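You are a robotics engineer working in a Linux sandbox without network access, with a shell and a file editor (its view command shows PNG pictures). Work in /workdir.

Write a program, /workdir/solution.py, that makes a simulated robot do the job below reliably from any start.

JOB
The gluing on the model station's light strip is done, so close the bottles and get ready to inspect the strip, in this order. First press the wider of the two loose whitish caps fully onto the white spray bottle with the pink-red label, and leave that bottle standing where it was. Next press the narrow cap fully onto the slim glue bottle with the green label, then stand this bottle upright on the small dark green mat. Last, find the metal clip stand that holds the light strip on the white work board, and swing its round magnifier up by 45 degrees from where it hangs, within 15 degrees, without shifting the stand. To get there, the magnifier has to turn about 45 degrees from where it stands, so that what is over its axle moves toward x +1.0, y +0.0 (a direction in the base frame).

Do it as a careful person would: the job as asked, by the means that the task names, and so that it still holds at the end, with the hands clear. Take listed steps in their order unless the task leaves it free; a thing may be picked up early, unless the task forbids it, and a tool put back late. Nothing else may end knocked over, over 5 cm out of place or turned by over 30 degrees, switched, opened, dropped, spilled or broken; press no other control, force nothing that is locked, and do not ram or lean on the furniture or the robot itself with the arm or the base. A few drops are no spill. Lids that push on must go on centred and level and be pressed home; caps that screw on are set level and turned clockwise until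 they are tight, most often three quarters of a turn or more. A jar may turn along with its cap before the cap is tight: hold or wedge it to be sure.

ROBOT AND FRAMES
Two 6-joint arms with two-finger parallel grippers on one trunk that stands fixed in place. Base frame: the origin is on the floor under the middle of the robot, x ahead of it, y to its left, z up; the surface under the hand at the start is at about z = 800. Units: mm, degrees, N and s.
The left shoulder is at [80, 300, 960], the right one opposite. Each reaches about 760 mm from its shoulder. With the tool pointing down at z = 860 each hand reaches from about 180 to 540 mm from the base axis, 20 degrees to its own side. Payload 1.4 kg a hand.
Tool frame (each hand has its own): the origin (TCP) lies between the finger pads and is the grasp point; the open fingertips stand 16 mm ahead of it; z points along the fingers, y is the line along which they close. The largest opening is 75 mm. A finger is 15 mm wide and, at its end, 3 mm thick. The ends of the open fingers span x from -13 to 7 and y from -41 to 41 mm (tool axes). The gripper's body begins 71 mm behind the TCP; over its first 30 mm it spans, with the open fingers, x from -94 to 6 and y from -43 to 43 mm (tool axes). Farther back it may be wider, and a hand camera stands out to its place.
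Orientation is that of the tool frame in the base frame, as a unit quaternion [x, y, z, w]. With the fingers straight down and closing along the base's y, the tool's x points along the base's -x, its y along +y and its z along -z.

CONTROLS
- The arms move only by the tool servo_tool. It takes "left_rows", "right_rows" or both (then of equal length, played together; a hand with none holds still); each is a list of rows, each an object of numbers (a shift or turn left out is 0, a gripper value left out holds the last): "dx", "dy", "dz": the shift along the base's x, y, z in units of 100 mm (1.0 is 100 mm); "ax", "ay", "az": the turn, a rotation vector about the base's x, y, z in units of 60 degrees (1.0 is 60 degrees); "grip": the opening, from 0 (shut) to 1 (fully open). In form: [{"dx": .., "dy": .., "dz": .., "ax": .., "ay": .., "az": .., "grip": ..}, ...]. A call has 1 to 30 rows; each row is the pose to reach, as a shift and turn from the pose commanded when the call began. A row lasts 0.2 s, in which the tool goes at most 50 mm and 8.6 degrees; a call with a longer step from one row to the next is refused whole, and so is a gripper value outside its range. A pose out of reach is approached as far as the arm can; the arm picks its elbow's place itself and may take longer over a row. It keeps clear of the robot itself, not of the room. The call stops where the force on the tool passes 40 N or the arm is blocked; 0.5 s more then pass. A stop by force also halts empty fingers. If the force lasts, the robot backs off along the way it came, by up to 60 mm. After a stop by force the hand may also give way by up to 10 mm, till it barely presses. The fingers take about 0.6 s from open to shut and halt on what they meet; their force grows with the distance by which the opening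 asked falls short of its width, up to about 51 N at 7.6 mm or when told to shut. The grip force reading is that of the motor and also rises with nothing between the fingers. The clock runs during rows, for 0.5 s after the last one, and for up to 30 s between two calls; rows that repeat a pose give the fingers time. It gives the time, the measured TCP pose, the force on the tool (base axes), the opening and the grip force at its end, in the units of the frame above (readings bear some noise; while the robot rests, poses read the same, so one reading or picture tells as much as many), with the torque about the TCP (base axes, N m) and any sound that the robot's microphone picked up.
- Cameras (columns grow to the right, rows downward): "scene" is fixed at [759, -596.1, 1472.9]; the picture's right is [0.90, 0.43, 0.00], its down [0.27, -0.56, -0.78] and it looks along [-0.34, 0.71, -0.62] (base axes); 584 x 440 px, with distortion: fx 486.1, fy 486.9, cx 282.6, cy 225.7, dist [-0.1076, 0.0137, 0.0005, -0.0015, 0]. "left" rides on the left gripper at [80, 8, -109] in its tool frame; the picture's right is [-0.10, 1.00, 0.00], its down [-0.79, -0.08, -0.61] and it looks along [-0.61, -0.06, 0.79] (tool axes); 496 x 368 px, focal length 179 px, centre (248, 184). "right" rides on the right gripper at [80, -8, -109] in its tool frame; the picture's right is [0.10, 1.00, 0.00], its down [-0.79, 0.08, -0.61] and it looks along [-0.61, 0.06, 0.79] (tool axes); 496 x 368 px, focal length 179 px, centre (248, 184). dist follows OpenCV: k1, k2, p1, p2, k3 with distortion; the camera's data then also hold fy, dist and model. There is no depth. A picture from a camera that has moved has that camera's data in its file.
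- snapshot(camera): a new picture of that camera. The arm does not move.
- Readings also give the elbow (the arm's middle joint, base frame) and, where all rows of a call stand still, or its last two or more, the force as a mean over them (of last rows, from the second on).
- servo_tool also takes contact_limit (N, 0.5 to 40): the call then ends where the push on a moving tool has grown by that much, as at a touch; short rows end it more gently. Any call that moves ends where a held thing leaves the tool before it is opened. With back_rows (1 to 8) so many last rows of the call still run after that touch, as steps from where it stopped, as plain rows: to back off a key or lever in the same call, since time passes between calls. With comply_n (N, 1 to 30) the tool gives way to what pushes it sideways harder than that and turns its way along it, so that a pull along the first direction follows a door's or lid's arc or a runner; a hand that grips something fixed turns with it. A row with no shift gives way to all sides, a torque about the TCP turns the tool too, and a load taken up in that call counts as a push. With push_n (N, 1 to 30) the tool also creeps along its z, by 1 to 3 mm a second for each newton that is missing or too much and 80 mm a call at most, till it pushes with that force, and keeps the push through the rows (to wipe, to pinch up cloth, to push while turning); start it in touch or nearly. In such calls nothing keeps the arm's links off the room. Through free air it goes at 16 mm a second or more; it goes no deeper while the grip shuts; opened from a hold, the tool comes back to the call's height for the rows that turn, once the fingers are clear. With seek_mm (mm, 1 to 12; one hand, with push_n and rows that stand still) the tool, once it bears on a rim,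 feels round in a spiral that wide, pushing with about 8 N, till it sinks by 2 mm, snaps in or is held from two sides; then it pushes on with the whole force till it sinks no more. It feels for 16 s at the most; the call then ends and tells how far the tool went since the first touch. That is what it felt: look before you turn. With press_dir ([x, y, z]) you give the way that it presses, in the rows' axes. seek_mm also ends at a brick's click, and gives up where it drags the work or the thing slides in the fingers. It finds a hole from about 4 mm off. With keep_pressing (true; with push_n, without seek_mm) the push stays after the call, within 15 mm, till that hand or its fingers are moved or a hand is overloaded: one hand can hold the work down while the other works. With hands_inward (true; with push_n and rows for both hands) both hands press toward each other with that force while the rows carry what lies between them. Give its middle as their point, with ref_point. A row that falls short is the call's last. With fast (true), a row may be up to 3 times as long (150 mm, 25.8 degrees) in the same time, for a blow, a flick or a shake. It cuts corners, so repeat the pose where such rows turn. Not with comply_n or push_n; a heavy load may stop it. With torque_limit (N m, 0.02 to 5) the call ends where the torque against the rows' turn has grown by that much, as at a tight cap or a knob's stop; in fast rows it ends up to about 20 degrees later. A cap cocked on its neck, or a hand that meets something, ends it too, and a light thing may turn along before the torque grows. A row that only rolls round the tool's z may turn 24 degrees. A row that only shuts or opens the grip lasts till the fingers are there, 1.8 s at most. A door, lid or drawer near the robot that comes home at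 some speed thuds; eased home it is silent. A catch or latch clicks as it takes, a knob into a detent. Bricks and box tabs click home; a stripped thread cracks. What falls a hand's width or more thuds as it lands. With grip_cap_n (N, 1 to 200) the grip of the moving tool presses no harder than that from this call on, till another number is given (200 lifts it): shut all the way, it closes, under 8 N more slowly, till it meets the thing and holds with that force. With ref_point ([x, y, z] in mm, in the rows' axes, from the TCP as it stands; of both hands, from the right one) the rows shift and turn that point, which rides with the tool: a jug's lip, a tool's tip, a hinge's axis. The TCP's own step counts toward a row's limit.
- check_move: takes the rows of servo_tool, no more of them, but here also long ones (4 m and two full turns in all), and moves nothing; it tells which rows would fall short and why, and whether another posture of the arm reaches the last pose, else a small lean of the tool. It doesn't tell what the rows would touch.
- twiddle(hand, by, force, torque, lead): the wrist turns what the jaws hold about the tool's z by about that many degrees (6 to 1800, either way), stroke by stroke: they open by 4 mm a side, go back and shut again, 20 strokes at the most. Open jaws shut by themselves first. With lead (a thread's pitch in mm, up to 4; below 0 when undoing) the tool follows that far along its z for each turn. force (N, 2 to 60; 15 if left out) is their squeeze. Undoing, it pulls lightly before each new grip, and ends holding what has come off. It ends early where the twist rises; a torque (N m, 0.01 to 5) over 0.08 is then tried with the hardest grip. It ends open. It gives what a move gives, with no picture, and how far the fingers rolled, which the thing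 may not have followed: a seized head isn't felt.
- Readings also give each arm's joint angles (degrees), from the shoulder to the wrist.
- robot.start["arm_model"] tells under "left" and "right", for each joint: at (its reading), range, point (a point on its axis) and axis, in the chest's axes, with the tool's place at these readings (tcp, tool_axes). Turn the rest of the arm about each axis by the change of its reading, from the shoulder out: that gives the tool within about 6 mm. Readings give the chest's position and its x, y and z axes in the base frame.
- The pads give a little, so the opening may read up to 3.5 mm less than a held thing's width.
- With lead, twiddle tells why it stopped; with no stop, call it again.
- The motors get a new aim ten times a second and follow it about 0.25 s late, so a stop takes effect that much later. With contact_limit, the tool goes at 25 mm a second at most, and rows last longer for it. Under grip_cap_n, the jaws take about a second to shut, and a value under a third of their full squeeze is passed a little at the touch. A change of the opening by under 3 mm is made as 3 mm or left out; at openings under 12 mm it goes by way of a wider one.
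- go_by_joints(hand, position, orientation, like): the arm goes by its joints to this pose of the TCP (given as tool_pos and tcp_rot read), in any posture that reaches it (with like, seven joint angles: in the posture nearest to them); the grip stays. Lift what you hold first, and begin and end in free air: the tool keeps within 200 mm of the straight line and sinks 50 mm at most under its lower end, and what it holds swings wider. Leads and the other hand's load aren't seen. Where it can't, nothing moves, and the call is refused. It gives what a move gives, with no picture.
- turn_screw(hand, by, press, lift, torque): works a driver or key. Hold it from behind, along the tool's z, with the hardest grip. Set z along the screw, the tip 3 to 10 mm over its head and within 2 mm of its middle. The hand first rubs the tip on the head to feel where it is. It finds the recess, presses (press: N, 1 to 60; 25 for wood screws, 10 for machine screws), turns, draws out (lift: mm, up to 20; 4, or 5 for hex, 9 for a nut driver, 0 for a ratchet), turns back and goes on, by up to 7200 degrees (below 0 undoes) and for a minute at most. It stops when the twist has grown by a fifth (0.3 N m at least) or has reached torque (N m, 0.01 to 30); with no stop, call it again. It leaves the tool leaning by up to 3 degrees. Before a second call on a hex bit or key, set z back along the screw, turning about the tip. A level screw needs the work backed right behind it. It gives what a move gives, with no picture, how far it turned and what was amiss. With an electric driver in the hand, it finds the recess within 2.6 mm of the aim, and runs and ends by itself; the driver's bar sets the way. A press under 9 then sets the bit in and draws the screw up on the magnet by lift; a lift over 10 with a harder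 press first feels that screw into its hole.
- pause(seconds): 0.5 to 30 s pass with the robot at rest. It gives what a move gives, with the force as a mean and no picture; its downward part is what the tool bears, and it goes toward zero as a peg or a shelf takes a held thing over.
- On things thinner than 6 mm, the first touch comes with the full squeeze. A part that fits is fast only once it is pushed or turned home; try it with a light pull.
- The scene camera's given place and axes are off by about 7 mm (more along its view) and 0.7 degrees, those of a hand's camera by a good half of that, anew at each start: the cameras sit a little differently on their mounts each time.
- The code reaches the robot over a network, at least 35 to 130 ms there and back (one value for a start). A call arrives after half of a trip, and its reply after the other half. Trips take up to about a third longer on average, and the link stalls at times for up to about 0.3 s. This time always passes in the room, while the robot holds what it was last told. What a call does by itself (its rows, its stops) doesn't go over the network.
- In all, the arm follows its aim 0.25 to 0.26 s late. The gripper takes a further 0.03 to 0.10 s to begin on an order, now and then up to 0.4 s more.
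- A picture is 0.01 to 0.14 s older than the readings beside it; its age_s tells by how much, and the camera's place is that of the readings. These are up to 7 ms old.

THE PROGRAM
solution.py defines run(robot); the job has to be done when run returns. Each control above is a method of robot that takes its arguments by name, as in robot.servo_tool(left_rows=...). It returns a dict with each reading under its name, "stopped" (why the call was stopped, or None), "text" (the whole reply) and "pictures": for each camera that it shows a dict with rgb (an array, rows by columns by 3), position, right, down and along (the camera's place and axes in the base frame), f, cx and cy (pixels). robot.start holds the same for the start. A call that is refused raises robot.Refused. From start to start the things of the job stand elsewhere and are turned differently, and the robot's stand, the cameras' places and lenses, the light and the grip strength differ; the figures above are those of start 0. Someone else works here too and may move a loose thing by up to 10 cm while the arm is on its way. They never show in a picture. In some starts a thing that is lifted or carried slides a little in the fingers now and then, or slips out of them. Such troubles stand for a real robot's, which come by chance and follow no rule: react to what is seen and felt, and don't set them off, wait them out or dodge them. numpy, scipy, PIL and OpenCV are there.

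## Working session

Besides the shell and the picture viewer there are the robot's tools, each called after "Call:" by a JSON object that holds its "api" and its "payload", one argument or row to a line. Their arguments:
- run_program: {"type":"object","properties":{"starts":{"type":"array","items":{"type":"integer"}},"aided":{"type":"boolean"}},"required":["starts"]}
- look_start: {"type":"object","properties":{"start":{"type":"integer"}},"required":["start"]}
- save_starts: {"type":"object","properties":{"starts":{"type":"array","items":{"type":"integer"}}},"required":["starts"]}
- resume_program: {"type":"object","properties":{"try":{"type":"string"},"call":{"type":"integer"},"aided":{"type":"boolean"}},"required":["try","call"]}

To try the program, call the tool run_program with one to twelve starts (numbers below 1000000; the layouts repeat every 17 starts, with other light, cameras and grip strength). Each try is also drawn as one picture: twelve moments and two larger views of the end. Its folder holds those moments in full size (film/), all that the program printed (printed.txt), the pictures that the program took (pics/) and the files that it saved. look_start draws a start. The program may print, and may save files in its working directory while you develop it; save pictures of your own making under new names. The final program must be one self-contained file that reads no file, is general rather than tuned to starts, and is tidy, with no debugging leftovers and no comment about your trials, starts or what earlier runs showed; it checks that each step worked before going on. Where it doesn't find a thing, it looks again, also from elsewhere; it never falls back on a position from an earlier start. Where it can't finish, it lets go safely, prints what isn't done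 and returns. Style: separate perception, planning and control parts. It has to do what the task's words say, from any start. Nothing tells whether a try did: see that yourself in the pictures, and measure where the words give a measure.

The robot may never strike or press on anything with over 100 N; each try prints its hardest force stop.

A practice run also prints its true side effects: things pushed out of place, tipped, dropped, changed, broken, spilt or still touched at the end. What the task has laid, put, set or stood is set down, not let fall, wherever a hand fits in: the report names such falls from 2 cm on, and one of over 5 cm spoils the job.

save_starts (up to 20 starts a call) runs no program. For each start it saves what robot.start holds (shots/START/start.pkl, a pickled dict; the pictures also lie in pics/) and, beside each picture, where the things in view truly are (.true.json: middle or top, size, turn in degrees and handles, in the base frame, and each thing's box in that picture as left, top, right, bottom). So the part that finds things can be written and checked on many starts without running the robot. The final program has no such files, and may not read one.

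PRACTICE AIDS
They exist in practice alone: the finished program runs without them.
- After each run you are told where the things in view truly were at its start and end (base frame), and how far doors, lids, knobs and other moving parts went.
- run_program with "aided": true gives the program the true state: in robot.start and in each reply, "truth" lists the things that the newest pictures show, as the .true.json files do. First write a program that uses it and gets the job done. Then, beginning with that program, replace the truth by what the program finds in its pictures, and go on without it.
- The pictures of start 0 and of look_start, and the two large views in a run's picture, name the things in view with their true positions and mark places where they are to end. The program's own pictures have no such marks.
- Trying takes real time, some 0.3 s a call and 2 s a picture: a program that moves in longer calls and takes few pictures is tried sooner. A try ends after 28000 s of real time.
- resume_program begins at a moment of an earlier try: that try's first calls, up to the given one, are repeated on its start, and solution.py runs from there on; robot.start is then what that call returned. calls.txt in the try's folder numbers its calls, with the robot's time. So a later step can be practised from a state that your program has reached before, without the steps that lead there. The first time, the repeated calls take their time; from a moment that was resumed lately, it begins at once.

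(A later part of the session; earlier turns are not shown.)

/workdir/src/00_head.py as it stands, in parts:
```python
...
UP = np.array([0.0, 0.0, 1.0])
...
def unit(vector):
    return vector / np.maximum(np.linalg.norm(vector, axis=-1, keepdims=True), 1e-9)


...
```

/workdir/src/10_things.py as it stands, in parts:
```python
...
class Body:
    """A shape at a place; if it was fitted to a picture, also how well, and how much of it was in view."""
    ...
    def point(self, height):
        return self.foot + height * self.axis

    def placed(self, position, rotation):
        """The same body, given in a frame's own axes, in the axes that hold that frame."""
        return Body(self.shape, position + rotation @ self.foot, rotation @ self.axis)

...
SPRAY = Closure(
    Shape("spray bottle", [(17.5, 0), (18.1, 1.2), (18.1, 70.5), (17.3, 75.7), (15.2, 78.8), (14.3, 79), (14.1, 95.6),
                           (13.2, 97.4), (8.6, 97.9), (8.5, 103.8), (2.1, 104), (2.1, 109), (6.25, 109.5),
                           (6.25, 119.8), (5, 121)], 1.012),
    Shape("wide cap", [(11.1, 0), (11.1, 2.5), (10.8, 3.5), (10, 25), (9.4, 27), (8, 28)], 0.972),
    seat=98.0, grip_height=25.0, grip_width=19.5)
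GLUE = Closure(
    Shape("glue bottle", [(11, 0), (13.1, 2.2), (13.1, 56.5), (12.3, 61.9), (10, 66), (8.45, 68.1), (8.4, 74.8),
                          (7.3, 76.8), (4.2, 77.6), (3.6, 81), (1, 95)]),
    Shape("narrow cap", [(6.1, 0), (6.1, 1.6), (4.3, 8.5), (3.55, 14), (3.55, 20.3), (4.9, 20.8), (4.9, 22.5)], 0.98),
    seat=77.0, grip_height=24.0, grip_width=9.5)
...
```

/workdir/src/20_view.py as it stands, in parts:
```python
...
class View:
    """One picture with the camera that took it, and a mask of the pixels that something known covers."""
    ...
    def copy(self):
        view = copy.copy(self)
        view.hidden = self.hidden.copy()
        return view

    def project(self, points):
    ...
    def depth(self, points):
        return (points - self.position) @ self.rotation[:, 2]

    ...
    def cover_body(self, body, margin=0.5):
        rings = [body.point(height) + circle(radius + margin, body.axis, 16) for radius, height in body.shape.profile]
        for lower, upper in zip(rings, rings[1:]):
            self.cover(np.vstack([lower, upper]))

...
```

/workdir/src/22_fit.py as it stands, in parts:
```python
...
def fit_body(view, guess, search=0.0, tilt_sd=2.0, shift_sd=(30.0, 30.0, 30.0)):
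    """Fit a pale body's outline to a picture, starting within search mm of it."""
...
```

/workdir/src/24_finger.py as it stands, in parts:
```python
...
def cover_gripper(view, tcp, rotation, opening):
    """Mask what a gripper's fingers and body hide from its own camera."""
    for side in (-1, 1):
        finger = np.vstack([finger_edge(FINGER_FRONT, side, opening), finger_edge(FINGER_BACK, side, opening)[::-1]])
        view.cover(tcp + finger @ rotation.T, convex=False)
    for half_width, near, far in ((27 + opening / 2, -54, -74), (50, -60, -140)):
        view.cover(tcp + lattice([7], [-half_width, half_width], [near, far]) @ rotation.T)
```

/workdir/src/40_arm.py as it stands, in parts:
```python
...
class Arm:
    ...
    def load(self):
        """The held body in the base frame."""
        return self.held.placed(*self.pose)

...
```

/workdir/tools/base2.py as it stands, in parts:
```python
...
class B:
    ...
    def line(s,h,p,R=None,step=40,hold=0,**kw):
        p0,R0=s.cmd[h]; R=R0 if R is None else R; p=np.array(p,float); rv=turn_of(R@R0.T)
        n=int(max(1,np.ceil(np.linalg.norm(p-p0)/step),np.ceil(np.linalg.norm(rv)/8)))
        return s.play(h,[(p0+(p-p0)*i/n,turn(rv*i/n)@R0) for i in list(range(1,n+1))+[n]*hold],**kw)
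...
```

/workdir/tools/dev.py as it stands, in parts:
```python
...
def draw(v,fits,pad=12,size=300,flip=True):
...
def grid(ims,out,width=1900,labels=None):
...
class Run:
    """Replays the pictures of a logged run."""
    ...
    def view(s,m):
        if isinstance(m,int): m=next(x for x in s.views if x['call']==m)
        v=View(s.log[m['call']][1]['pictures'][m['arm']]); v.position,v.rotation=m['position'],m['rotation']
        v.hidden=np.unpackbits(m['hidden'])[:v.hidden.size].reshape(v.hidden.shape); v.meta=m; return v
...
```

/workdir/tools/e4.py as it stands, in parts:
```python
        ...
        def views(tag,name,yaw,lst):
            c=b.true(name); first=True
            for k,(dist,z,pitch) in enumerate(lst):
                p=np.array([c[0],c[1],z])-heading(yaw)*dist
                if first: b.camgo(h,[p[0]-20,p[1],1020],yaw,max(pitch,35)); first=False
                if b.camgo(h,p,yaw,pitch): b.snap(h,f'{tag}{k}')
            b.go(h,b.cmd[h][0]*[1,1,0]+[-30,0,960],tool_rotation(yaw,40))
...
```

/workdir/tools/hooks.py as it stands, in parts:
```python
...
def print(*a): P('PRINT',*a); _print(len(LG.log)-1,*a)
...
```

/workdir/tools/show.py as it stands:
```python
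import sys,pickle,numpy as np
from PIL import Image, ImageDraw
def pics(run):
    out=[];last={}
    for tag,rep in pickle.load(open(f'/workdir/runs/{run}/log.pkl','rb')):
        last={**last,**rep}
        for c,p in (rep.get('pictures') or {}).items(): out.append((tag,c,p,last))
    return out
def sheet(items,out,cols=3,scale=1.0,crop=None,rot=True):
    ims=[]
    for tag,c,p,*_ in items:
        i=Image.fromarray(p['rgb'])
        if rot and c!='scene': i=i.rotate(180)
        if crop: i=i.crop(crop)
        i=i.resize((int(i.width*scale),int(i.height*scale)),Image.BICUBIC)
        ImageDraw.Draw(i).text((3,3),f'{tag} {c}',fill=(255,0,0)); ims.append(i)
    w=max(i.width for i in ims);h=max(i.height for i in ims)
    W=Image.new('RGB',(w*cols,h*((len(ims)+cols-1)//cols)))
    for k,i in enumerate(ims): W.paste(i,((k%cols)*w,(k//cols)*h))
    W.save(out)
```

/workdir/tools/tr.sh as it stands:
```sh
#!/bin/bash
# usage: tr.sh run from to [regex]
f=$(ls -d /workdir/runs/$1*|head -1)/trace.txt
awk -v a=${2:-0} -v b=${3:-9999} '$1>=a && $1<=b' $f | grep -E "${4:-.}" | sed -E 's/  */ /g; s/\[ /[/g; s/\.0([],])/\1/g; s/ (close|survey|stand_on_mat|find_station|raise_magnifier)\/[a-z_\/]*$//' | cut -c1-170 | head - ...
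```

```bash
cd /workdir && bash tools/tr.sh 023_start27 18 70 'plan|go|slide|PRINT|shut|fit|ALIGN|LOWER|plumb' 80
```

```text
18 go left [310. 400. 1000.] yaw 20 pitch 20 miss [-0.1 -1.5 -1.5] rows 13 t 44.00
19 go right [371.5 17.2 965. ] yaw 46 pitch 30 miss [-0.4 -0.8 -1.1] rows 18 t 48.40
20 fit spray bottle [416.3 64.1 792.4] err [0.3 4.1 -7.6] moved [4.3 1.6 -7.6] tilt 5.0 q 0.53 seen 1.00 d 246
20 fit glue bottle [336.7 216.7 804.2] err [-7.3 -8.3 4.2] moved [-0.7 -7.2 4.2] tilt 3.1 q 0.80 seen 1.00 d 298
20 fit narrow cap [379.7 166.1 810.5] err [-10.3 -13.9 10.5] moved [-5.4 -12.2 10.5] tilt 0.0 q 0.90 seen 1.00 d 302
20 plumb right spray bottle tilt [2.9 4. ] off [0.1 -0.7 -0.7]
21 go right [346.3 -184. 965. ] yaw 22 pitch 30 miss [-0.5 -0.1 -0.1] rows 10 t 51.30
22 fit spray bottle [415.5 73.6 802.5] err [-0.5 13.6 2.5] moved [-4. -10.2 2.5] tilt 0.6 q 0.64 seen 1.00 d 339
22 fit glue bottle [334.4 225. 808. ] err [-9.6 -0. 8. ] moved [-4.6 -28.2 8. ] tilt 2.6 q 0.74 seen 1.00 d 334
22 fit wide cap [402.8 -153.7 802.8] err [2.8 6.3 2.8] moved [-1.8 -0.4 2.8] tilt 0.3 q 0.88 seen 1.00 d 255
22 fit narrow cap [377.8 173. 813. ] err [-12.2 -7. 13. ] moved [-9.8 -27.9 13. ] tilt 0.1 q 0.79 seen 1.00 d 363
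22 plumb right spray bottle tilt [-0.4 0.4] off [0.4 -0.4 0.1]
24 go right [397.3 -156.6 854.9] yaw 23 pitch 30 miss [-2.8 0.1 -2.8] rows 7 t 54.90
25 fit wide cap [397.9 -155.6 800.9] err [-2.1 4.4 0.9] moved [-3. -0.5 -1. ] tilt 0.1 q 0.85 seen 1.00 d 157
26 slide right miss [-0.8 0.3 -1.3]
27 fit wide cap [398.1 -156.8 801.6] err [-1.9 3.2 1.6] moved [0.2 -1.2 0.7] tilt 0.1 q 0.89 seen 1.00 d 151
28 slide right miss [-0.9 -0.4 -0.2]
29 fit wide cap [397.9 -158. 800.8] err [-2.1 2. 0.8] moved [-0.2 -1.2 -0.7] tilt 0.1 q 0.87 seen 1.00 d 147
30 shut right w 19.40 f 20.30
31 slide right miss [-0.2 -1.2 -1. ] wide cap [397.5 -159. 819.8] w 19.40 ([399, -161, 832], 0)
32 fit wide cap [397.5 -158.9 819.9] err [-1.5 2.1 1.9] moved [-0. 0.1 0.1] tilt 0.3 q 0.92 seen 0.59 d 147
33 go right [410. 64.8 965. ] yaw 46 pitch 30 miss [-0.6 0.2 4.3] rows 24 t 67.50
34 fit wide cap [412.8 68.7 946. ] err [-2.2 4.7 4. ] moved [-0. 0. 0.1] tilt 0.7 q 0.74 seen 0.59 d 147
34 fit spray bottle [417.8 72. 798.6] err [1.8 12. -1.4] moved [-0.4 1.3 -1.4] tilt 0.7 q 0.66 seen 1.00 d 189
34 fit glue bottle [340.2 229.4 809.9] err [-3.8 4.4 9.9] moved [0.5 -13.9 9.9] tilt 2.7 q 0.85 seen 1.00 d 255
34 fit narrow cap [384.6 179.3 815.7] err [-5.4 -0.7 15.7] moved [-4. -16.3 15.7] tilt 0.2 q 0.74 seen 1.00 d 259
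34 plumb right spray bottle tilt [0.3 -0.6] off [0.7 -0.2 -0.4]
35 go right [414.6 65.3 962. ] yaw 46 pitch 30 miss [1.9 0.8 0.6] rows 2 t 69.00
36 fit wide cap [419.8 69.6 939.1] err [-0.2 0.6 3.1] moved [-0.1 0. -0. ] tilt 0.2 q 0.69 seen 0.59 d 147
36 fit spray bottle [419.6 65.7 798.2] err [3.6 5.7 -1.8] moved [1.7 -3. 0. ] tilt 0.0 q 0.66 seen 1.00 d 180
36 plumb right spray bottle tilt [0. 0.] off [0.7 -0.2 -0.4]
36 ALIGN wide cap est-true [-6.3 -0.9 5. ] est [2.9 2.5 18.5] held [7.5 0. 22.7]
37 slide right miss [-0.1 0.8 -1.3] wide cap [419.5 66.5 928.3] w 19.40 ([420, 65, 938], 0)
38 fit wide cap [419.4 66.6 928.2] err [0.4 1.6 4.2] moved [-0.1 0.1 -0.1] tilt 0.4 q 0.61 seen 0.61 d 147
38 fit spray bottle [420.2 66.8 799.3] err [4.2 6.8 -0.7] moved [0.5 1. 1.1] tilt 0.2 q 0.60 seen 0.94 d 179
38 plumb right spray bottle tilt [0.2 0.1] off [0.7 -0.2 -0.4]
38 ALIGN wide cap est-true [-6.4 -1.1 4.9] est [-1.1 0.3 6.5] held [7.5 0. 22.8]
39 slide right miss [1.6 1.8 4.2] wide cap [422.3 69.1 925.1] w 19.40 ([422, 67, 935], 1)
40 slide right miss [5. 4.9 8.2] wide cap [426.1 72.6 925.1] w 19.40 ([426, 71, 936], 2)
40 LOWER wide cap 0.00 False
41 slide right miss [-0.1 -0.5 -2.8] wide cap [420.2 66.5 931. ] w 19.40 ([421, 64, 941], 0)
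42 fit wide cap [420.1 66.5 931.1] err [-0.9 1.5 4.1] moved [-0.1 0.1 0.1] tilt 0.7 q 0.65 seen 0.61 d 147
42 fit spray bottle [419.5 67. 799.2] err [3.5 7. -0.8] moved [-0.9 -0.1 -0.2] tilt 0.2 q 0.62 seen 0.96 d 180
42 plumb right spray bottle tilt [0. 0.2] off [0.6 -0.3 -0.4]
42 ALIGN wide cap est-true [-7. -0.8 4.9] est [-0.2 -1.1 9.4] held [7.5 0. 22.7]
43 slide right miss [0.3 1.4 0.3] wide cap [419.8 68.8 931.1] w 19.40 ([422, 66, 941], 0)
44 fit wide cap [419.6 68.9 931.1] err [-2.4 2.9 4.1] moved [-0.1 0.1 0. ] tilt 0.7 q 0.65 seen 0.61 d 147
44 fit spray bottle [418.1 68.4 799.3] err [2.1 8.4 -0.7] moved [-1.4 1.1 0. ] tilt 0.1 q 0.63 seen 0.98 d 178
44 plumb right spray bottle tilt [0. 0.1] off [0.6 -0.3 -0.4]
44 ALIGN wide cap est-true [-7.1 -0.8 4.8] est [1.3 -1. 9.4] held [7.5 0. 22.7]
45 slide right miss [0.6 0.9 -1.6] wide cap [418.8 69.5 925.2] w 19.40 ([421, 66, 935], 0)
46 fit wide cap [418.7 69.6 925.1] err [-2.3 3.6 4.1] moved [-0.1 0.1 -0.1] tilt 0.5 q 0.62 seen 0.60 d 147
46 fit spray bottle [417.9 68.8 799.6] err [1.9 8.8 -0.4] moved [-0.2 0.2 0.3] tilt 0.9 q 0.57 seen 0.92 d 177
46 plumb right spray bottle tilt [0.5 0.7] off [0.4 -0.4 -0.4]
46 ALIGN wide cap est-true [-7.1 -0.8 4.5] est [-0.7 -0.5 3. ] held [7.5 0. 22.8]
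47 slide right miss [2.5 2.5 4. ] wide cap [421.4 72.8 925.4] w 19.40 ([423, 68, 936], 1)
48 slide right miss [6.1 6.2 8.5] wide cap [425.3 76.8 925.9] w 19.40 ([427, 73, 937], 2)
48 LOWER wide cap 0.00 False
49 slide right miss [0.5 -1.3 -0.4] wide cap [419.1 68.6 933.9] w 19.40 ([420, 65, 944], 0)
50 fit wide cap [419. 68.7 934. ] err [-0. 3.7 4. ] moved [-0.1 0.1 0.1] tilt 0.3 q 0.75 seen 0.61 d 147
50 fit spray bottle [420.5 70. 798.4] err [4.5 10. -1.6] moved [2. 0.1 -1.5] tilt 0.0 q 0.62 seen 1.00 d 183
50 plumb right spray bottle tilt [0. 0.] off [0.4 -0.4 -0.4]
50 ALIGN wide cap est-true [-7.7 -1.3 5.6] est [-2.1 0. 13.2] held [7.5 0. 22.8]
51 slide right miss [0.7 0. 2. ] wide cap [419.6 68.3 931.9] w 19.40 ([420, 65, 942], 0)
52 fit wide cap [419.5 68.3 932. ] err [-0.5 3.3 4. ] moved [-0.1 0.1 0. ] tilt 0.4 q 0.65 seen 0.61 d 147
52 fit spray bottle [420.2 68.7 799. ] err [4.2 8.7 -1. ] moved [-0.3 -1.4 0.6] tilt 0.1 q 0.63 seen 0.97 d 180
52 plumb right spray bottle tilt [0.1 0.1] off [0.4 -0.4 -0.4]
52 ALIGN wide cap est-true [-7.2 -0.5 4.9] est [-1. 0.1 10.5] held [7.5 0. 22.7]
53 slide right miss [0.6 0.6 -1.4] wide cap [419.2 67.7 925.1] w 19.40 ([419, 65, 935], 0)
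54 fit wide cap [419.1 67.8 925.1] err [0.1 2.8 4.1] moved [-0.1 0.1 0. ] tilt 0.7 q 0.59 seen 0.61 d 147
54 fit spray bottle [420.7 68.6 800.4] err [4.7 8.6 0.4] moved [0.3 -0.3 1.3] tilt 0.5 q 0.59 seen 0.92 d 177
54 plumb right spray bottle tilt [-0.2 -0.4] off [0.5 -0.3 -0.5]
54 ALIGN wide cap est-true [-7.1 -0.8 3.7] est [-0.7 0.7 2.3] held [7.5 0. 22.7]
55 slide right miss [-0.5 0.1 -2.2] wide cap [418.3 66.1 925.5] w 19.40 ([418, 64, 935], 1)
56 fit wide cap [418.2 66.1 925.4] err [0.2 2.1 4.4] moved [-0. 0.1 -0.1] tilt 0.2 q 0.63 seen 0.59 d 147
56 fit spray bottle [420.5 67.4 800.8] err [4.5 7.4 0.8] moved [-0. -0.4 0.5] tilt 0.3 q 0.64 seen 0.90 d 179
56 plumb right spray bottle tilt [-0.3 -0.2] off [0.5 -0.3 -0.5]
56 ALIGN wide cap est-true [-6.6 -0.8 3.6] est [-1.8 0.5 2.1] held [7.5 0. 22.8]
57 slide right miss [1.3 1.8 3.1] wide cap [419.8 67.5 925.3] w 19.40 ([420, 65, 936], 0)
58 slide right miss [6.4 6.1 7.6] wide cap [425.3 72.2 925.8] w 19.40 ([425, 70, 937], 2)
```

```bash
cd /workdir && cat > /tmp/t.py <<'EOF'
import sys; sys.path.insert(0,'tools')
from dev import *
r=Run('023_start27'); ims=[]
for c in [20,34,36,38,44]:
    v=r.view(c); m=v.meta
    b=m['bodies']['spray bottle']
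    f=fit_body(v,Body(SPRAY.bottle,b['foot'],UP),search=12.0)
    print(c,f.foot,f.quality,f.tilt)
    ims.append(draw(v,[f],pad=15,size=600))
grid(ims,'view/a.png')
EOF
python /tmp/t.py
```

```text
20 [415.61  63.22 794.14] 0.5362952171761741 3.5336448620504064
34 [417.77  71.96 798.61] 0.659192324264405 0.6372605925777957
36 [419.6   65.67 798.18] 0.6637291915248922 0.049858699725752374
38 [420.16  66.79 799.28] 0.5952932305563842 0.21577014656459054
44 [418.09  68.39 799.28] 0.625451404805759 0.10746254337326112
```

View /workdir/view/a.png

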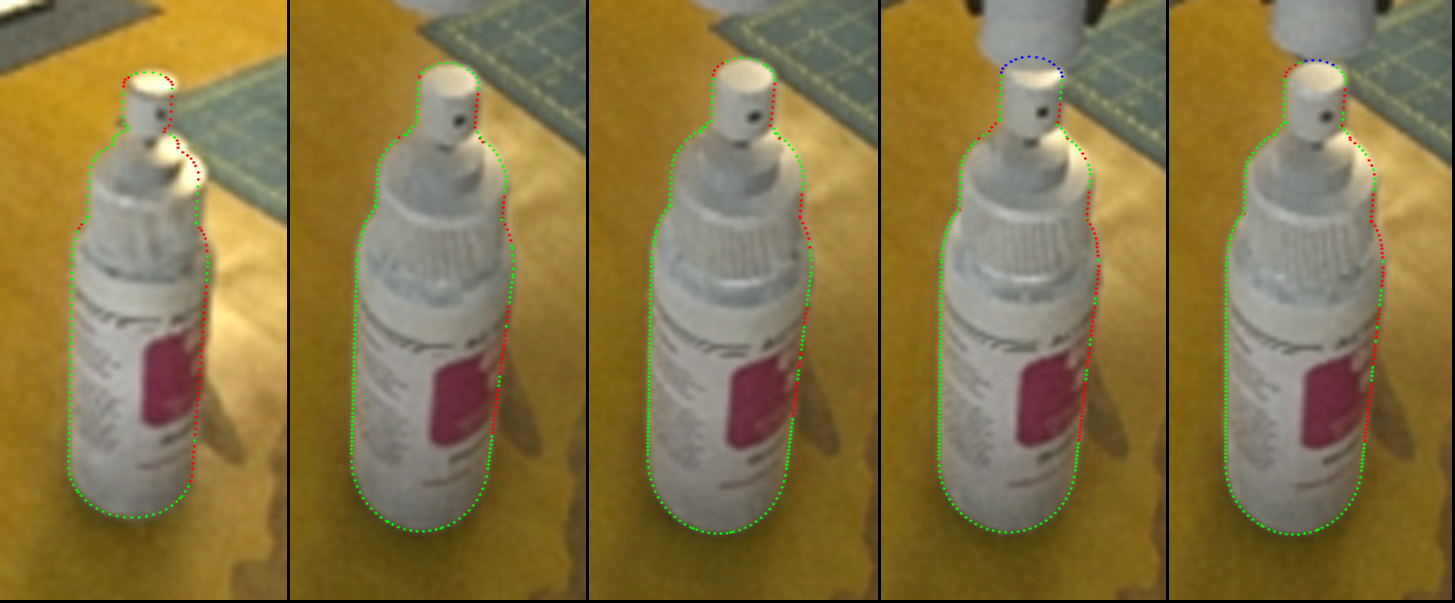

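```bash
cd /workdir && for d in runs/023*; do echo -n "$(basename $d) "; grep ALIGN $d/trace.txt | python -c "
import sys,re,numpy as np
R={}
for l in sys.stdin:
    n=l.split()[2]; v=[float(x) for x in re.search(r'est-true \[([^]]*)\]',l).group(1).split()]; R.setdefault(n,[]).append(v)
for n,v in R.items(): print(n,len(v),np.round(np.mean(v,0),1),end=' | ')
"; grep -E 'LOWER|PRESS|GAP' $d/trace.txt | head -12| awk '{ if($2=="GAP") printf "G%s/%s ",$5,$6; else if($2=="LOWER") printf "L%s ",substr($6,1,1); else printf "P%s ",substr($5,1,1)}'; echo; done; ls runs | head -50 | tr '\n' ' '
```

```text
023_start19 wide 10 [-3.9 -0.4  3.2] | narrow 8 [-2.9 -0.3  0.9] | LF LF LT PF PT G-4.00/0.94 LF LT PT G0.00/0.68 
023_start20 wide 3 [-0.6  0.1  2. ] | narrow 3 [ 0.9 -0.2 -0.6] | LT PT G-3.75/0.97 LT PT G0.50/0.84 
023_start23 wide 4 [-0.4 -0.3  1.5] | narrow 4 [ 1.5 -0.7 -1.1] | LT PF PT G-4.00/0.97 LT PT G1.25/0.76 
023_start24 wide 4 [ 5.   0.  -0.8] | narrow 4 [ 0.7  0.2 -0.7] | LT PF PF PF PF LT PT G1.25/0.91 LT PT G-0.25/0.95 
023_start26 wide 2 [-1.6 -0.6  2. ] | narrow 2 [-1.8 -0.2  0.5] | LT PT G-4.00/0.94 LT PT G0.75/0.95 
023_start27 wide 82 [-7.2 -1.1  4.8] | LF LF LF LF LF LF LF LF LF LF LF LF 
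023_start29 wide 6 [-1.2  0.   1.4] | narrow 2 [ 0.1 -0.3  0.5] | LT PT G0.50/0.95 LT PT G0.50/0.95 
023_start30 wide 2 [-1.5 -0.4  1.2] | narrow 3 [-1.8 -0.3  0.8] | LT PT G-4.00/0.95 LT PT G0.25/0.91 
023_start31 wide 2 [-0.3 -0.1  1.9] | narrow 4 [ 1.  -0.3 -0.2] | LT PT G-4.00/0.93 LT PT G0.25/0.93 
023_start32 wide 2 [-0.8 -0.2  1.6] | narrow 3 [-1.1 -0.2 -0.2] | LT PT G-4.00/0.92 LT PT G0.00/0.94 
023_start33 wide 4 [-2.8 -0.   2. ] | narrow 3 [ 0.9 -0.   0.2] | LF LT PF PF PT G-4.00/0.94 LT PT G0.00/0.76 
023_start35 wide 3 [0.  0.2 0.6] | narrow 7 [-0.4 -0.  -0.2] | LT PT G-4.00/0.91 LT PT G0.75/0.73 
002_start0 003_start0 004_start0 005_start0 006_start0 007_start0 008_start0 009_start0 010_start0 011_start0 012_start0 013_start0 014_start3 015_start0 016_start0 017_start0 017_start1 018_start0 018_start1 019_start11 019_start12 019_start14 019_start17 019_start4 019_start5 019_start8 020_start12 020_start17 020_start5 021_start12 021_start17 021_start5 022_start12 022_start17 022_start4 022_start5 023_start19 023_start20 023_start23 023_start24 023_start26 023_start27 023_start29 023_start30 023_start31 023_start32 023_start33 023_start35 
```

```bash
cd /workdir && cat > tools/mkalign.py <<'EOF'
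"""Collects, from logged runs, the views that decide where a held cap is thought to be over its bottle."""
import sys; sys.path.insert(0,'/workdir/tools')
from dev import *
out=[]
for d in sorted(glob.glob('/workdir/runs/0*')):
    n=os.path.basename(d)
    if int(n[:3])<17 or not os.path.exists(d+'/views.pkl'): continue
    r=Run(n); ev=pickle.load(open(d+'/ev.pkl','rb')); al=[e for e in ev if e[0]=='align']
    for cap,bot in (('wide cap','spray bottle'),('narrow cap','glue bottle')):
        A=[e for e in al if e[2]==cap][:4]
        if not A: continue
        pk=[m for m in r.views if m['call']<A[0][1] and m['tag'].endswith('pick/measure/look') and m['held'] is None]
        def pack(m,name):
            f=[e[2] for e in ev if e[0]=='fit' and e[1]==m['call'] and e[2]['name']==name][-1]
            return dict(m=m,pic=r.log[m['call']][1]['pictures'][m['arm']],fit=f)
        P=[pack(m,cap) for m in pk[-3:]]
        Bv=[dict(pack(next(m for m in r.views if m['call']==e[1]),bot),e=e[3],F=e[4],true=e[5]) for e in A]
        out.append(dict(run=n,cap=cap,bot=bot,picks=P,aligns=Bv))
pickle.dump(out,open('/workdir/align.pkl','wb')); print(len(out))
EOF
cat > tools/t22.py <<'EOF'
import sys; sys.path.insert(0,'/workdir/tools')
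from dev import *
import dev
D=pickle.load(open('/workdir/align.pkl','rb'))
SH={'wide cap':SPRAY.cap,'narrow cap':GLUE.cap,'spray bottle':SPRAY.bottle,'glue bottle':GLUE.bottle}
def mk(p,prep):
    m=p['m']; v=View(p['pic']); v.position,v.rotation=m['position'],m['rotation']
    v.hidden=np.unpackbits(m['hidden'])[:v.hidden.size].reshape(v.hidden.shape).copy()
    for k,b in m['bodies'].items():
        if k!=p['fit']['name'] and b['h']==SH[k].height: v.cover_body(Body(SH[k],b['foot'],UP),1.5)
    if prep: prep(v)
    return v
def evaluate(prep=None,fit=None,cap=None,verbose=True,label=''):
    fit=fit or dev.fit_body; R={}
    for d in D:
        if cap and d['cap']!=cap: continue
        p=d['picks'][-1]; f=fit(mk(p,prep),Body(SH[d['cap']],p['fit']['foot'],UP),search=0,tilt_sd=0.5)
        held=((f.foot-p['m']['pose'][0])@p['m']['pose'][1])*[1,0,1]; ax=unit((UP@p['m']['pose'][1])*[1,0,1])
        E=[];Q=[]
        for a in d['aligns']:
            b=fit(mk(a,prep),Body(SH[d['bot']],a['fit']['foot'],UP),search=0,tilt_sd=2.0)
            pos,rot=a['m']['pose']; H={'wide cap':28,'narrow cap':22.6}[d['cap']]
            c=pos+rot@(held+ax*H/2); top=b.point(b.shape.height)
            E.append(a['F']@((c-top)-(a['true']-UP*{'wide cap':122,'narrow cap':95}[d['cap']]))); Q.append(b.quality)
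        R.setdefault(d['cap'],[]).append((d['run'],np.mean(E,0),np.std(E,0),np.mean(Q),f.quality))
    for k,L in R.items():
        E=np.array([x[1] for x in L])
        print(label,k,'mean',E.mean(0).round(1),'sd',E.std(0).round(2),'within',np.mean([x[2][0] for x in L]).round(2),'q %.2f %.2f'%(np.mean([x[3] for x in L]),np.mean([x[4] for x in L])),*( [E[:,0].round(1)] if verbose else []))
    return R
def chan(k):
    def prep(v): v.pale=cv2.GaussianBlur(v.colour[...,2]-k*v.colour[...,0],(0,0),0.6)
    return prep
def logch(c,w=1.0):
    def prep(v): v.pale=cv2.GaussianBlur(70*(np.log(v.colour[...,2]+c)-w*np.log(v.colour[...,0]+c)),(0,0),0.6)
    return prep
if __name__=='__main__':
    print([d['run'][2:] for d in D if d['cap']=='wide cap'])
    for k in (0.35,0.6,0.8,1.0): evaluate(chan(k),label=f'k{k}')
    for c,w in ((60,1),(60,0.7)): evaluate(logch(c,w),label=f'log{c},{w}')
EOF
python tools/mkalign.py && time python tools/t22.py
```

```text
27
['7_start0', '7_start1', '3_start19', '3_start20', '3_start23', '3_start24', '3_start26', '3_start27', '3_start29', '3_start30', '3_start31', '3_start32', '3_start33', '3_start35']
k0.35 wide cap mean [-0.9 -0.2  0.4] sd [2.8  0.3  0.96] within 0.54 q 0.78 0.88 [ 1.7  1.5 -4.6 -1.6 -0.5  5.  -1.8 -7.2 -1.5 -1.5 -0.5  0.2 -2.6  0.3]
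k0.35 narrow cap mean [ 1.2 -0.3 -1. ] sd [1.48 0.29 0.8 ] within 0.4 q 0.81 0.83 [-0.8  3.  -1.3  2.9  3.   1.8  0.2  0.6 -0.9  0.9  0.9  2.3  2.6]
k0.6 wide cap mean [-1.2 -0.2  0.5] sd [2.66 0.29 0.91] within 0.53 q 0.80 0.89 [ 1.3  0.6 -5.3 -1.4 -0.4  4.9 -1.5 -6.5 -2.1 -2.1 -0.7  0.2 -2.7 -0.5]
k0.6 narrow cap mean [ 0.6 -0.2 -0.8] sd [1.36 0.31 0.8 ] within 0.37 q 0.82 0.85 [-1.2  1.9 -1.5  2.8  2.5  0.6  0.   0.1 -1.3  0.7  0.1  1.4  1.6]
k0.8 wide cap mean [-1.2 -0.2  0.5] sd [2.5  0.22 0.91] within 0.43 q 0.80 0.89 [ 0.5  0.4 -4.9 -1.4 -0.4  5.5 -1.1 -5.1 -2.9 -2.3 -1.1 -0.  -2.9 -0.9]
k0.8 narrow cap mean [ 0.  -0.2 -0.6] sd [1.3  0.3  0.79] within 0.38 q 0.79 0.85 [-1.7  1.8 -1.8  2.2  1.8 -0.1 -0.4 -0.3 -1.7 -0.1 -0.9  0.9  0.5]
k1.0 wide cap mean [-1.5 -0.1  1. ] sd [2.34 0.24 1.93] within 0.43 q 0.73 0.88 [-0.1 -0.1 -4.5 -1.7 -0.6  5.1 -1.1 -4.4 -2.9 -2.6 -1.4 -1.4 -4.2 -1.3]
k1.0 narrow cap mean [-1.1 -0.1  0.6] sd [2.01 0.24 2.  ] within 0.39 q 0.72 0.85 [-3.6  0.9 -3.1  3.7  0.5 -1.9 -0.2 -1.3 -2.6 -2.5 -3.6 -0.4 -0.4]
log60,1 wide cap mean [-0.7 -0.1 -0.4] sd [2.94 0.34 0.86] within 0.48 q 0.74 0.87 [ 1.5  0.9 -5.  -0.4  0.8  6.1  0.3 -6.1 -3.1 -2.2 -0.   1.  -2.7 -0.2]
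log60,1 narrow cap mean [ 1.1 -0.3 -1.7] sd [1.8  0.41 0.87] within 0.43 q 0.77 0.82 [-0.8  3.3 -1.4  4.2  3.3  1.1  0.9  1.1 -1.9  0.9 -0.6  2.3  1.7]
log60,0.7 wide cap mean [-0.3 -0.1 -0.3] sd [2.65 0.26 0.92] within 0.54 q 0.77 0.87 [ 2.1  1.9 -4.2 -0.7  0.5  5.9 -0.1 -4.2 -3.1 -1.5  0.1  1.2 -2.4  0.8]
log60,0.7 narrow cap mean [ 1.6 -0.4 -1.8] sd [1.82 0.4  0.84] within 0.42 q 0.79 0.83 [-0.4  3.7 -0.8  4.3  4.3  1.4  0.9  1.4 -1.2  1.6  0.3  3.   2.9]
real	0m22.465s
user	0m20.599s
sys	0m1.812s
```

```bash
cd /workdir && cat > /tmp/t.py <<'EOF'
import sys; sys.path.insert(0,'tools')
from t22 import *
ims=[];lab=[]
for d in D:
    if d['cap']=='wide cap' and d['run'] in('023_start19','023_start24','023_start27','023_start32'):
        p=d['picks'][-1]; v=mk(p,chan(0.8)); f=fit_body(v,Body(SPRAY.cap,p['fit']['foot'],UP),tilt_sd=0.5)
        ims.append(draw(v,[f],pad=10,size=430)); lab.append(d['run'])
        a=d['aligns'][1]; v=mk(a,chan(0.8)); b=fit_body(v,Body(SPRAY.bottle,a['fit']['foot'],UP))
        pos,rot=a['m']['pose']; h=a['m']['held']; c=Body(SPRAY.cap,h['foot'],h['axis']).placed(pos,rot)
        v2=v.copy(); v2.hidden[:]=0; cover_gripper(v2,pos,rot,a['m']['opening'])
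        c2=fit_body(v2,c,tilt_sd=1.0)
        print(d['run'],'held',h['foot'],'refit in hand',(c2.foot-c.foot)@rot,'q',c2.quality,'depths',v.depth(c.middle),[round(x['fit']['q'],2) for x in d['picks']],[((x['fit']['foot']-x['m']['pose'][0])@x['m']['pose'][1]).round(1) for x in d['picks']], 'foot z',[round(x['fit']['foot'][2],1) for x in d['picks']],[round(x['fit']['foot'][2],1) for x in d['aligns']],'tilt',[np.degrees(x['fit']['axis'][:2]).round(1) for x in d['aligns']][:2])
        ims.append(draw(v,[b,c2],pad=10,size=520)); lab.append('')
grid(ims,'view/a.png',1500,lab)
EOF
python /tmp/t.py
```

```text
023_start19 held [ 5.58  0.   21.71] refit in hand [-0.64  0.    0.62] q 0.7203742174636812 depths 143.23191518173567 [np.float64(0.84), np.float64(0.89), np.float64(0.9)] [array([19.2,  4.4, 49.1]), array([12.9,  1. , 34.4]), array([ 8.3,  1. , 24.1])] foot z [np.float64(796.4), np.float64(796.2), np.float64(796.1)] [np.float64(796.0), np.float64(795.9), np.float64(795.4), np.float64(796.0)] tilt [array([-0.1,  0.4]), array([0.2, 0.2])]
023_start24 held [10.34  0.   26.86] refit in hand [  6.15   1.05 -12.16] q 0.33792912824099264 depths 142.35252653310536 [np.float64(0.88), np.float64(0.92), np.float64(0.91)] [array([18.9,  1.6, 53. ]), array([16.1,  1.8, 37.2]), array([ 8.8,  1.2, 24.3])] foot z [np.float64(797.7), np.float64(797.5), np.float64(797.1)] [np.float64(795.5), np.float64(795.6), np.float64(795.7), np.float64(796.1)] tilt [array([0.1, 0. ]), array([ 0.2, -0.1])]
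023_start27 held [ 7.52  0.   22.84] refit in hand [-1.34  0.48  1.45] q 0.5388542133119458 depths 147.14243126747732 [np.float64(0.85), np.float64(0.89), np.float64(0.87)] [array([22.1, -0.6, 46.3]), array([13.7, -1.9, 32.5]), array([ 9. , -1.1, 24.3])] foot z [np.float64(800.9), np.float64(801.6), np.float64(800.8)] [np.float64(798.2), np.float64(799.3), np.float64(799.2), np.float64(799.3)] tilt [array([0., 0.]), array([0.2, 0.1])]
023_start32 held [10.49 -0.   23.46] refit in hand [-0.65 -0.12  0.78] q 0.79461065015392 depths 144.03956702429915 [np.float64(0.9), np.float64(0.91), np.float64(0.88)] [array([ 8.5,  1.4, 24.5]), array([ 7. , -0.3, 25. ]), array([ 9.4, -0.4, 23.6])] foot z [np.float64(798.4), np.float64(798.4), np.float64(798.8)] [np.float64(797.1), np.float64(798.5)] tilt [array([0.2, 0.2]), array([-0.3, -0.2])]
```

View /workdir/view/a.png

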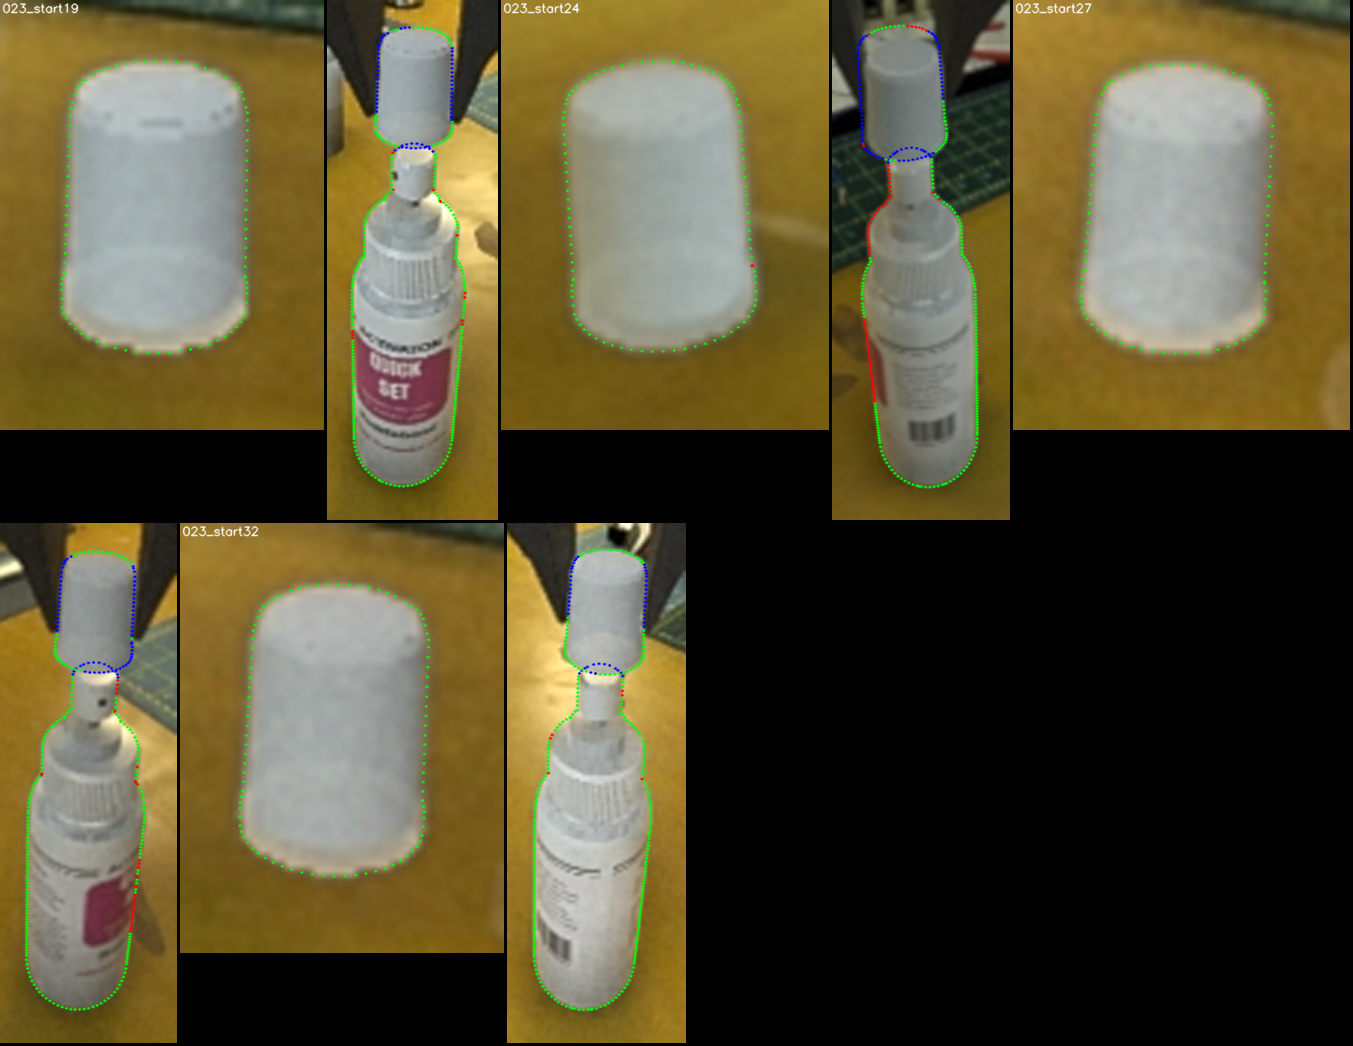

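```bash
cd /workdir && cat > /tmp/t.py <<'EOF'
import sys; sys.path.insert(0,'tools')
from t22 import *
ims=[];lab=[]
for d in D:
    if d['cap']=='wide cap' and d['run'] in('023_start19','023_start24','023_start27','023_start32'):
        r=Run(d['run']); c0=d['picks'][-1]['m']['call']; c1=d['aligns'][1]['m']['call']
        print(d['run']); arm=d['picks'][-1]['m']['arm']
        for c in range(c0-1,c0+3): print('  ',r.log[c][0][-30:],r.log[c][1].get(arm+'_tool_pos'))
        ms=[m for m in r.views if c0<=m['call']<=c1]
        for m in ms:
            pos,rot=m['pose']; t=m['T']['spray cap']; print('  ',m['call'],'true-tcp',((np.array(t['centre'])-pos)@rot).round(1),'tilt',t.get('tilt'),'held',m['held'] and m['held']['foot'].round(1))
            v=r.view(m); uv=v.project(pos+rot@np.array([2.,0,12])).astype(int)
            im=v.colour[uv[1]-32:uv[1]+32,uv[0]-24:uv[0]+24]; im=cv2.resize(np.clip(im*1.2,0,255).astype(np.uint8),None,fx=5,fy=5,interpolation=cv2.INTER_CUBIC)[::-1,::-1].copy()
            for y in range(20,320,40): cv2.line(im,(0,y),(239,y),(255,0,0),1)
            cv2.line(im,(120,0),(120,319),(255,0,0),1)
            ims.append(im); lab.append(f"{d['run'][-2:]} {m['call']}")
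grid(ims,'view/a.png',1230,lab)
EOF
python /tmp/t.py
```

```text
023_start19
   28 close/pick/slide [396.4, -212.0, 820.1]
   29 close/pick/measure/look None
   30 close/pick/shut [394.9, -211.1, 817.1]
   31 close/pick/slide [393.8, -211.3, 836.3]
   29 true-tcp [3.1 6.1 6.5] tilt 0 held None
   32 true-tcp [-0.3  4.8  5.2] tilt 1 held [ 5.5 -0.  21.7]
   34 true-tcp [-0.7  7.9  7.2] tilt 1 held [ 5.6  0.  21.7]
   36 true-tcp [0.7 6.8 7.1] tilt 0 held [ 5.6  0.  21.7]
   38 true-tcp [1.7 7.4 6.6] tilt 0 held [ 5.6  0.  21.7]
023_start24
   27 close/pick/slide [498.5, -100.5, 820.8]
   28 close/pick/measure/look None
   29 close/pick/shut [499.0, -100.0, 821.0]
   30 close/pick/slide [497.9, -99.0, 834.0]
   28 true-tcp [ 2.2 -8.4  8.6] tilt 0 held None
   31 true-tcp [ 3.3 -9.7  9.2] tilt 1 held [ 8.8  0.  24.3]
   33 true-tcp [ 7.7 -8.   5.3] tilt 12 held [10.3  0.  26.9]
   35 true-tcp [ 9.4 -8.6  5.5] tilt 12 held [10.3  0.  26.9]
   37 true-tcp [10.1 -8.   4.8] tilt 12 held [10.3  0.  26.9]
023_start27
   28 close/pick/slide [395.5, -159.3, 827.0]
   29 close/pick/measure/look None
   30 close/pick/shut [395.4, -160.2, 825.0]
   31 close/pick/slide [395.2, -161.4, 844.0]
   29 true-tcp [ 1.4 -3.7 13.5] tilt 0 held None
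   32 true-tcp [ 1.  -2.4 12.6] tilt 0 held [ 7.5 -0.  22.8]
   34 true-tcp [ 4.  -4.8 13.1] tilt 0 held [ 7.4 -0.  22.7]
   36 true-tcp [ 2.3 -0.5 13.1] tilt 0 held [ 7.5  0.  22.7]
   38 true-tcp [ 3.9 -0.7 13.6] tilt 0 held [ 7.5  0.  22.8]
023_start32
   32 close/pick/slide [496.5, -159.4, 826.9]
   33 close/pick/measure/look None
   34 close/pick/shut [497.2, -158.5, 827.2]
   35 close/pick/slide [495.7, -158.7, 844.1]
   33 true-tcp [-4.3  7.  13.9] tilt 0 held None
   36 true-tcp [-2.6  6.7 14.3] tilt 1 held [10.5 -0.  23.4]
   38 true-tcp [-3.   2.8 14.6] tilt 0 held [10.5 -0.  23.5]
   40 true-tcp [-3.3  2.6 14.3] tilt 1 held [10.5 -0.  23.5]
   42 true-tcp [-3.   1.8 14.7] tilt 1 held [10.5 -0.  23.5]
```

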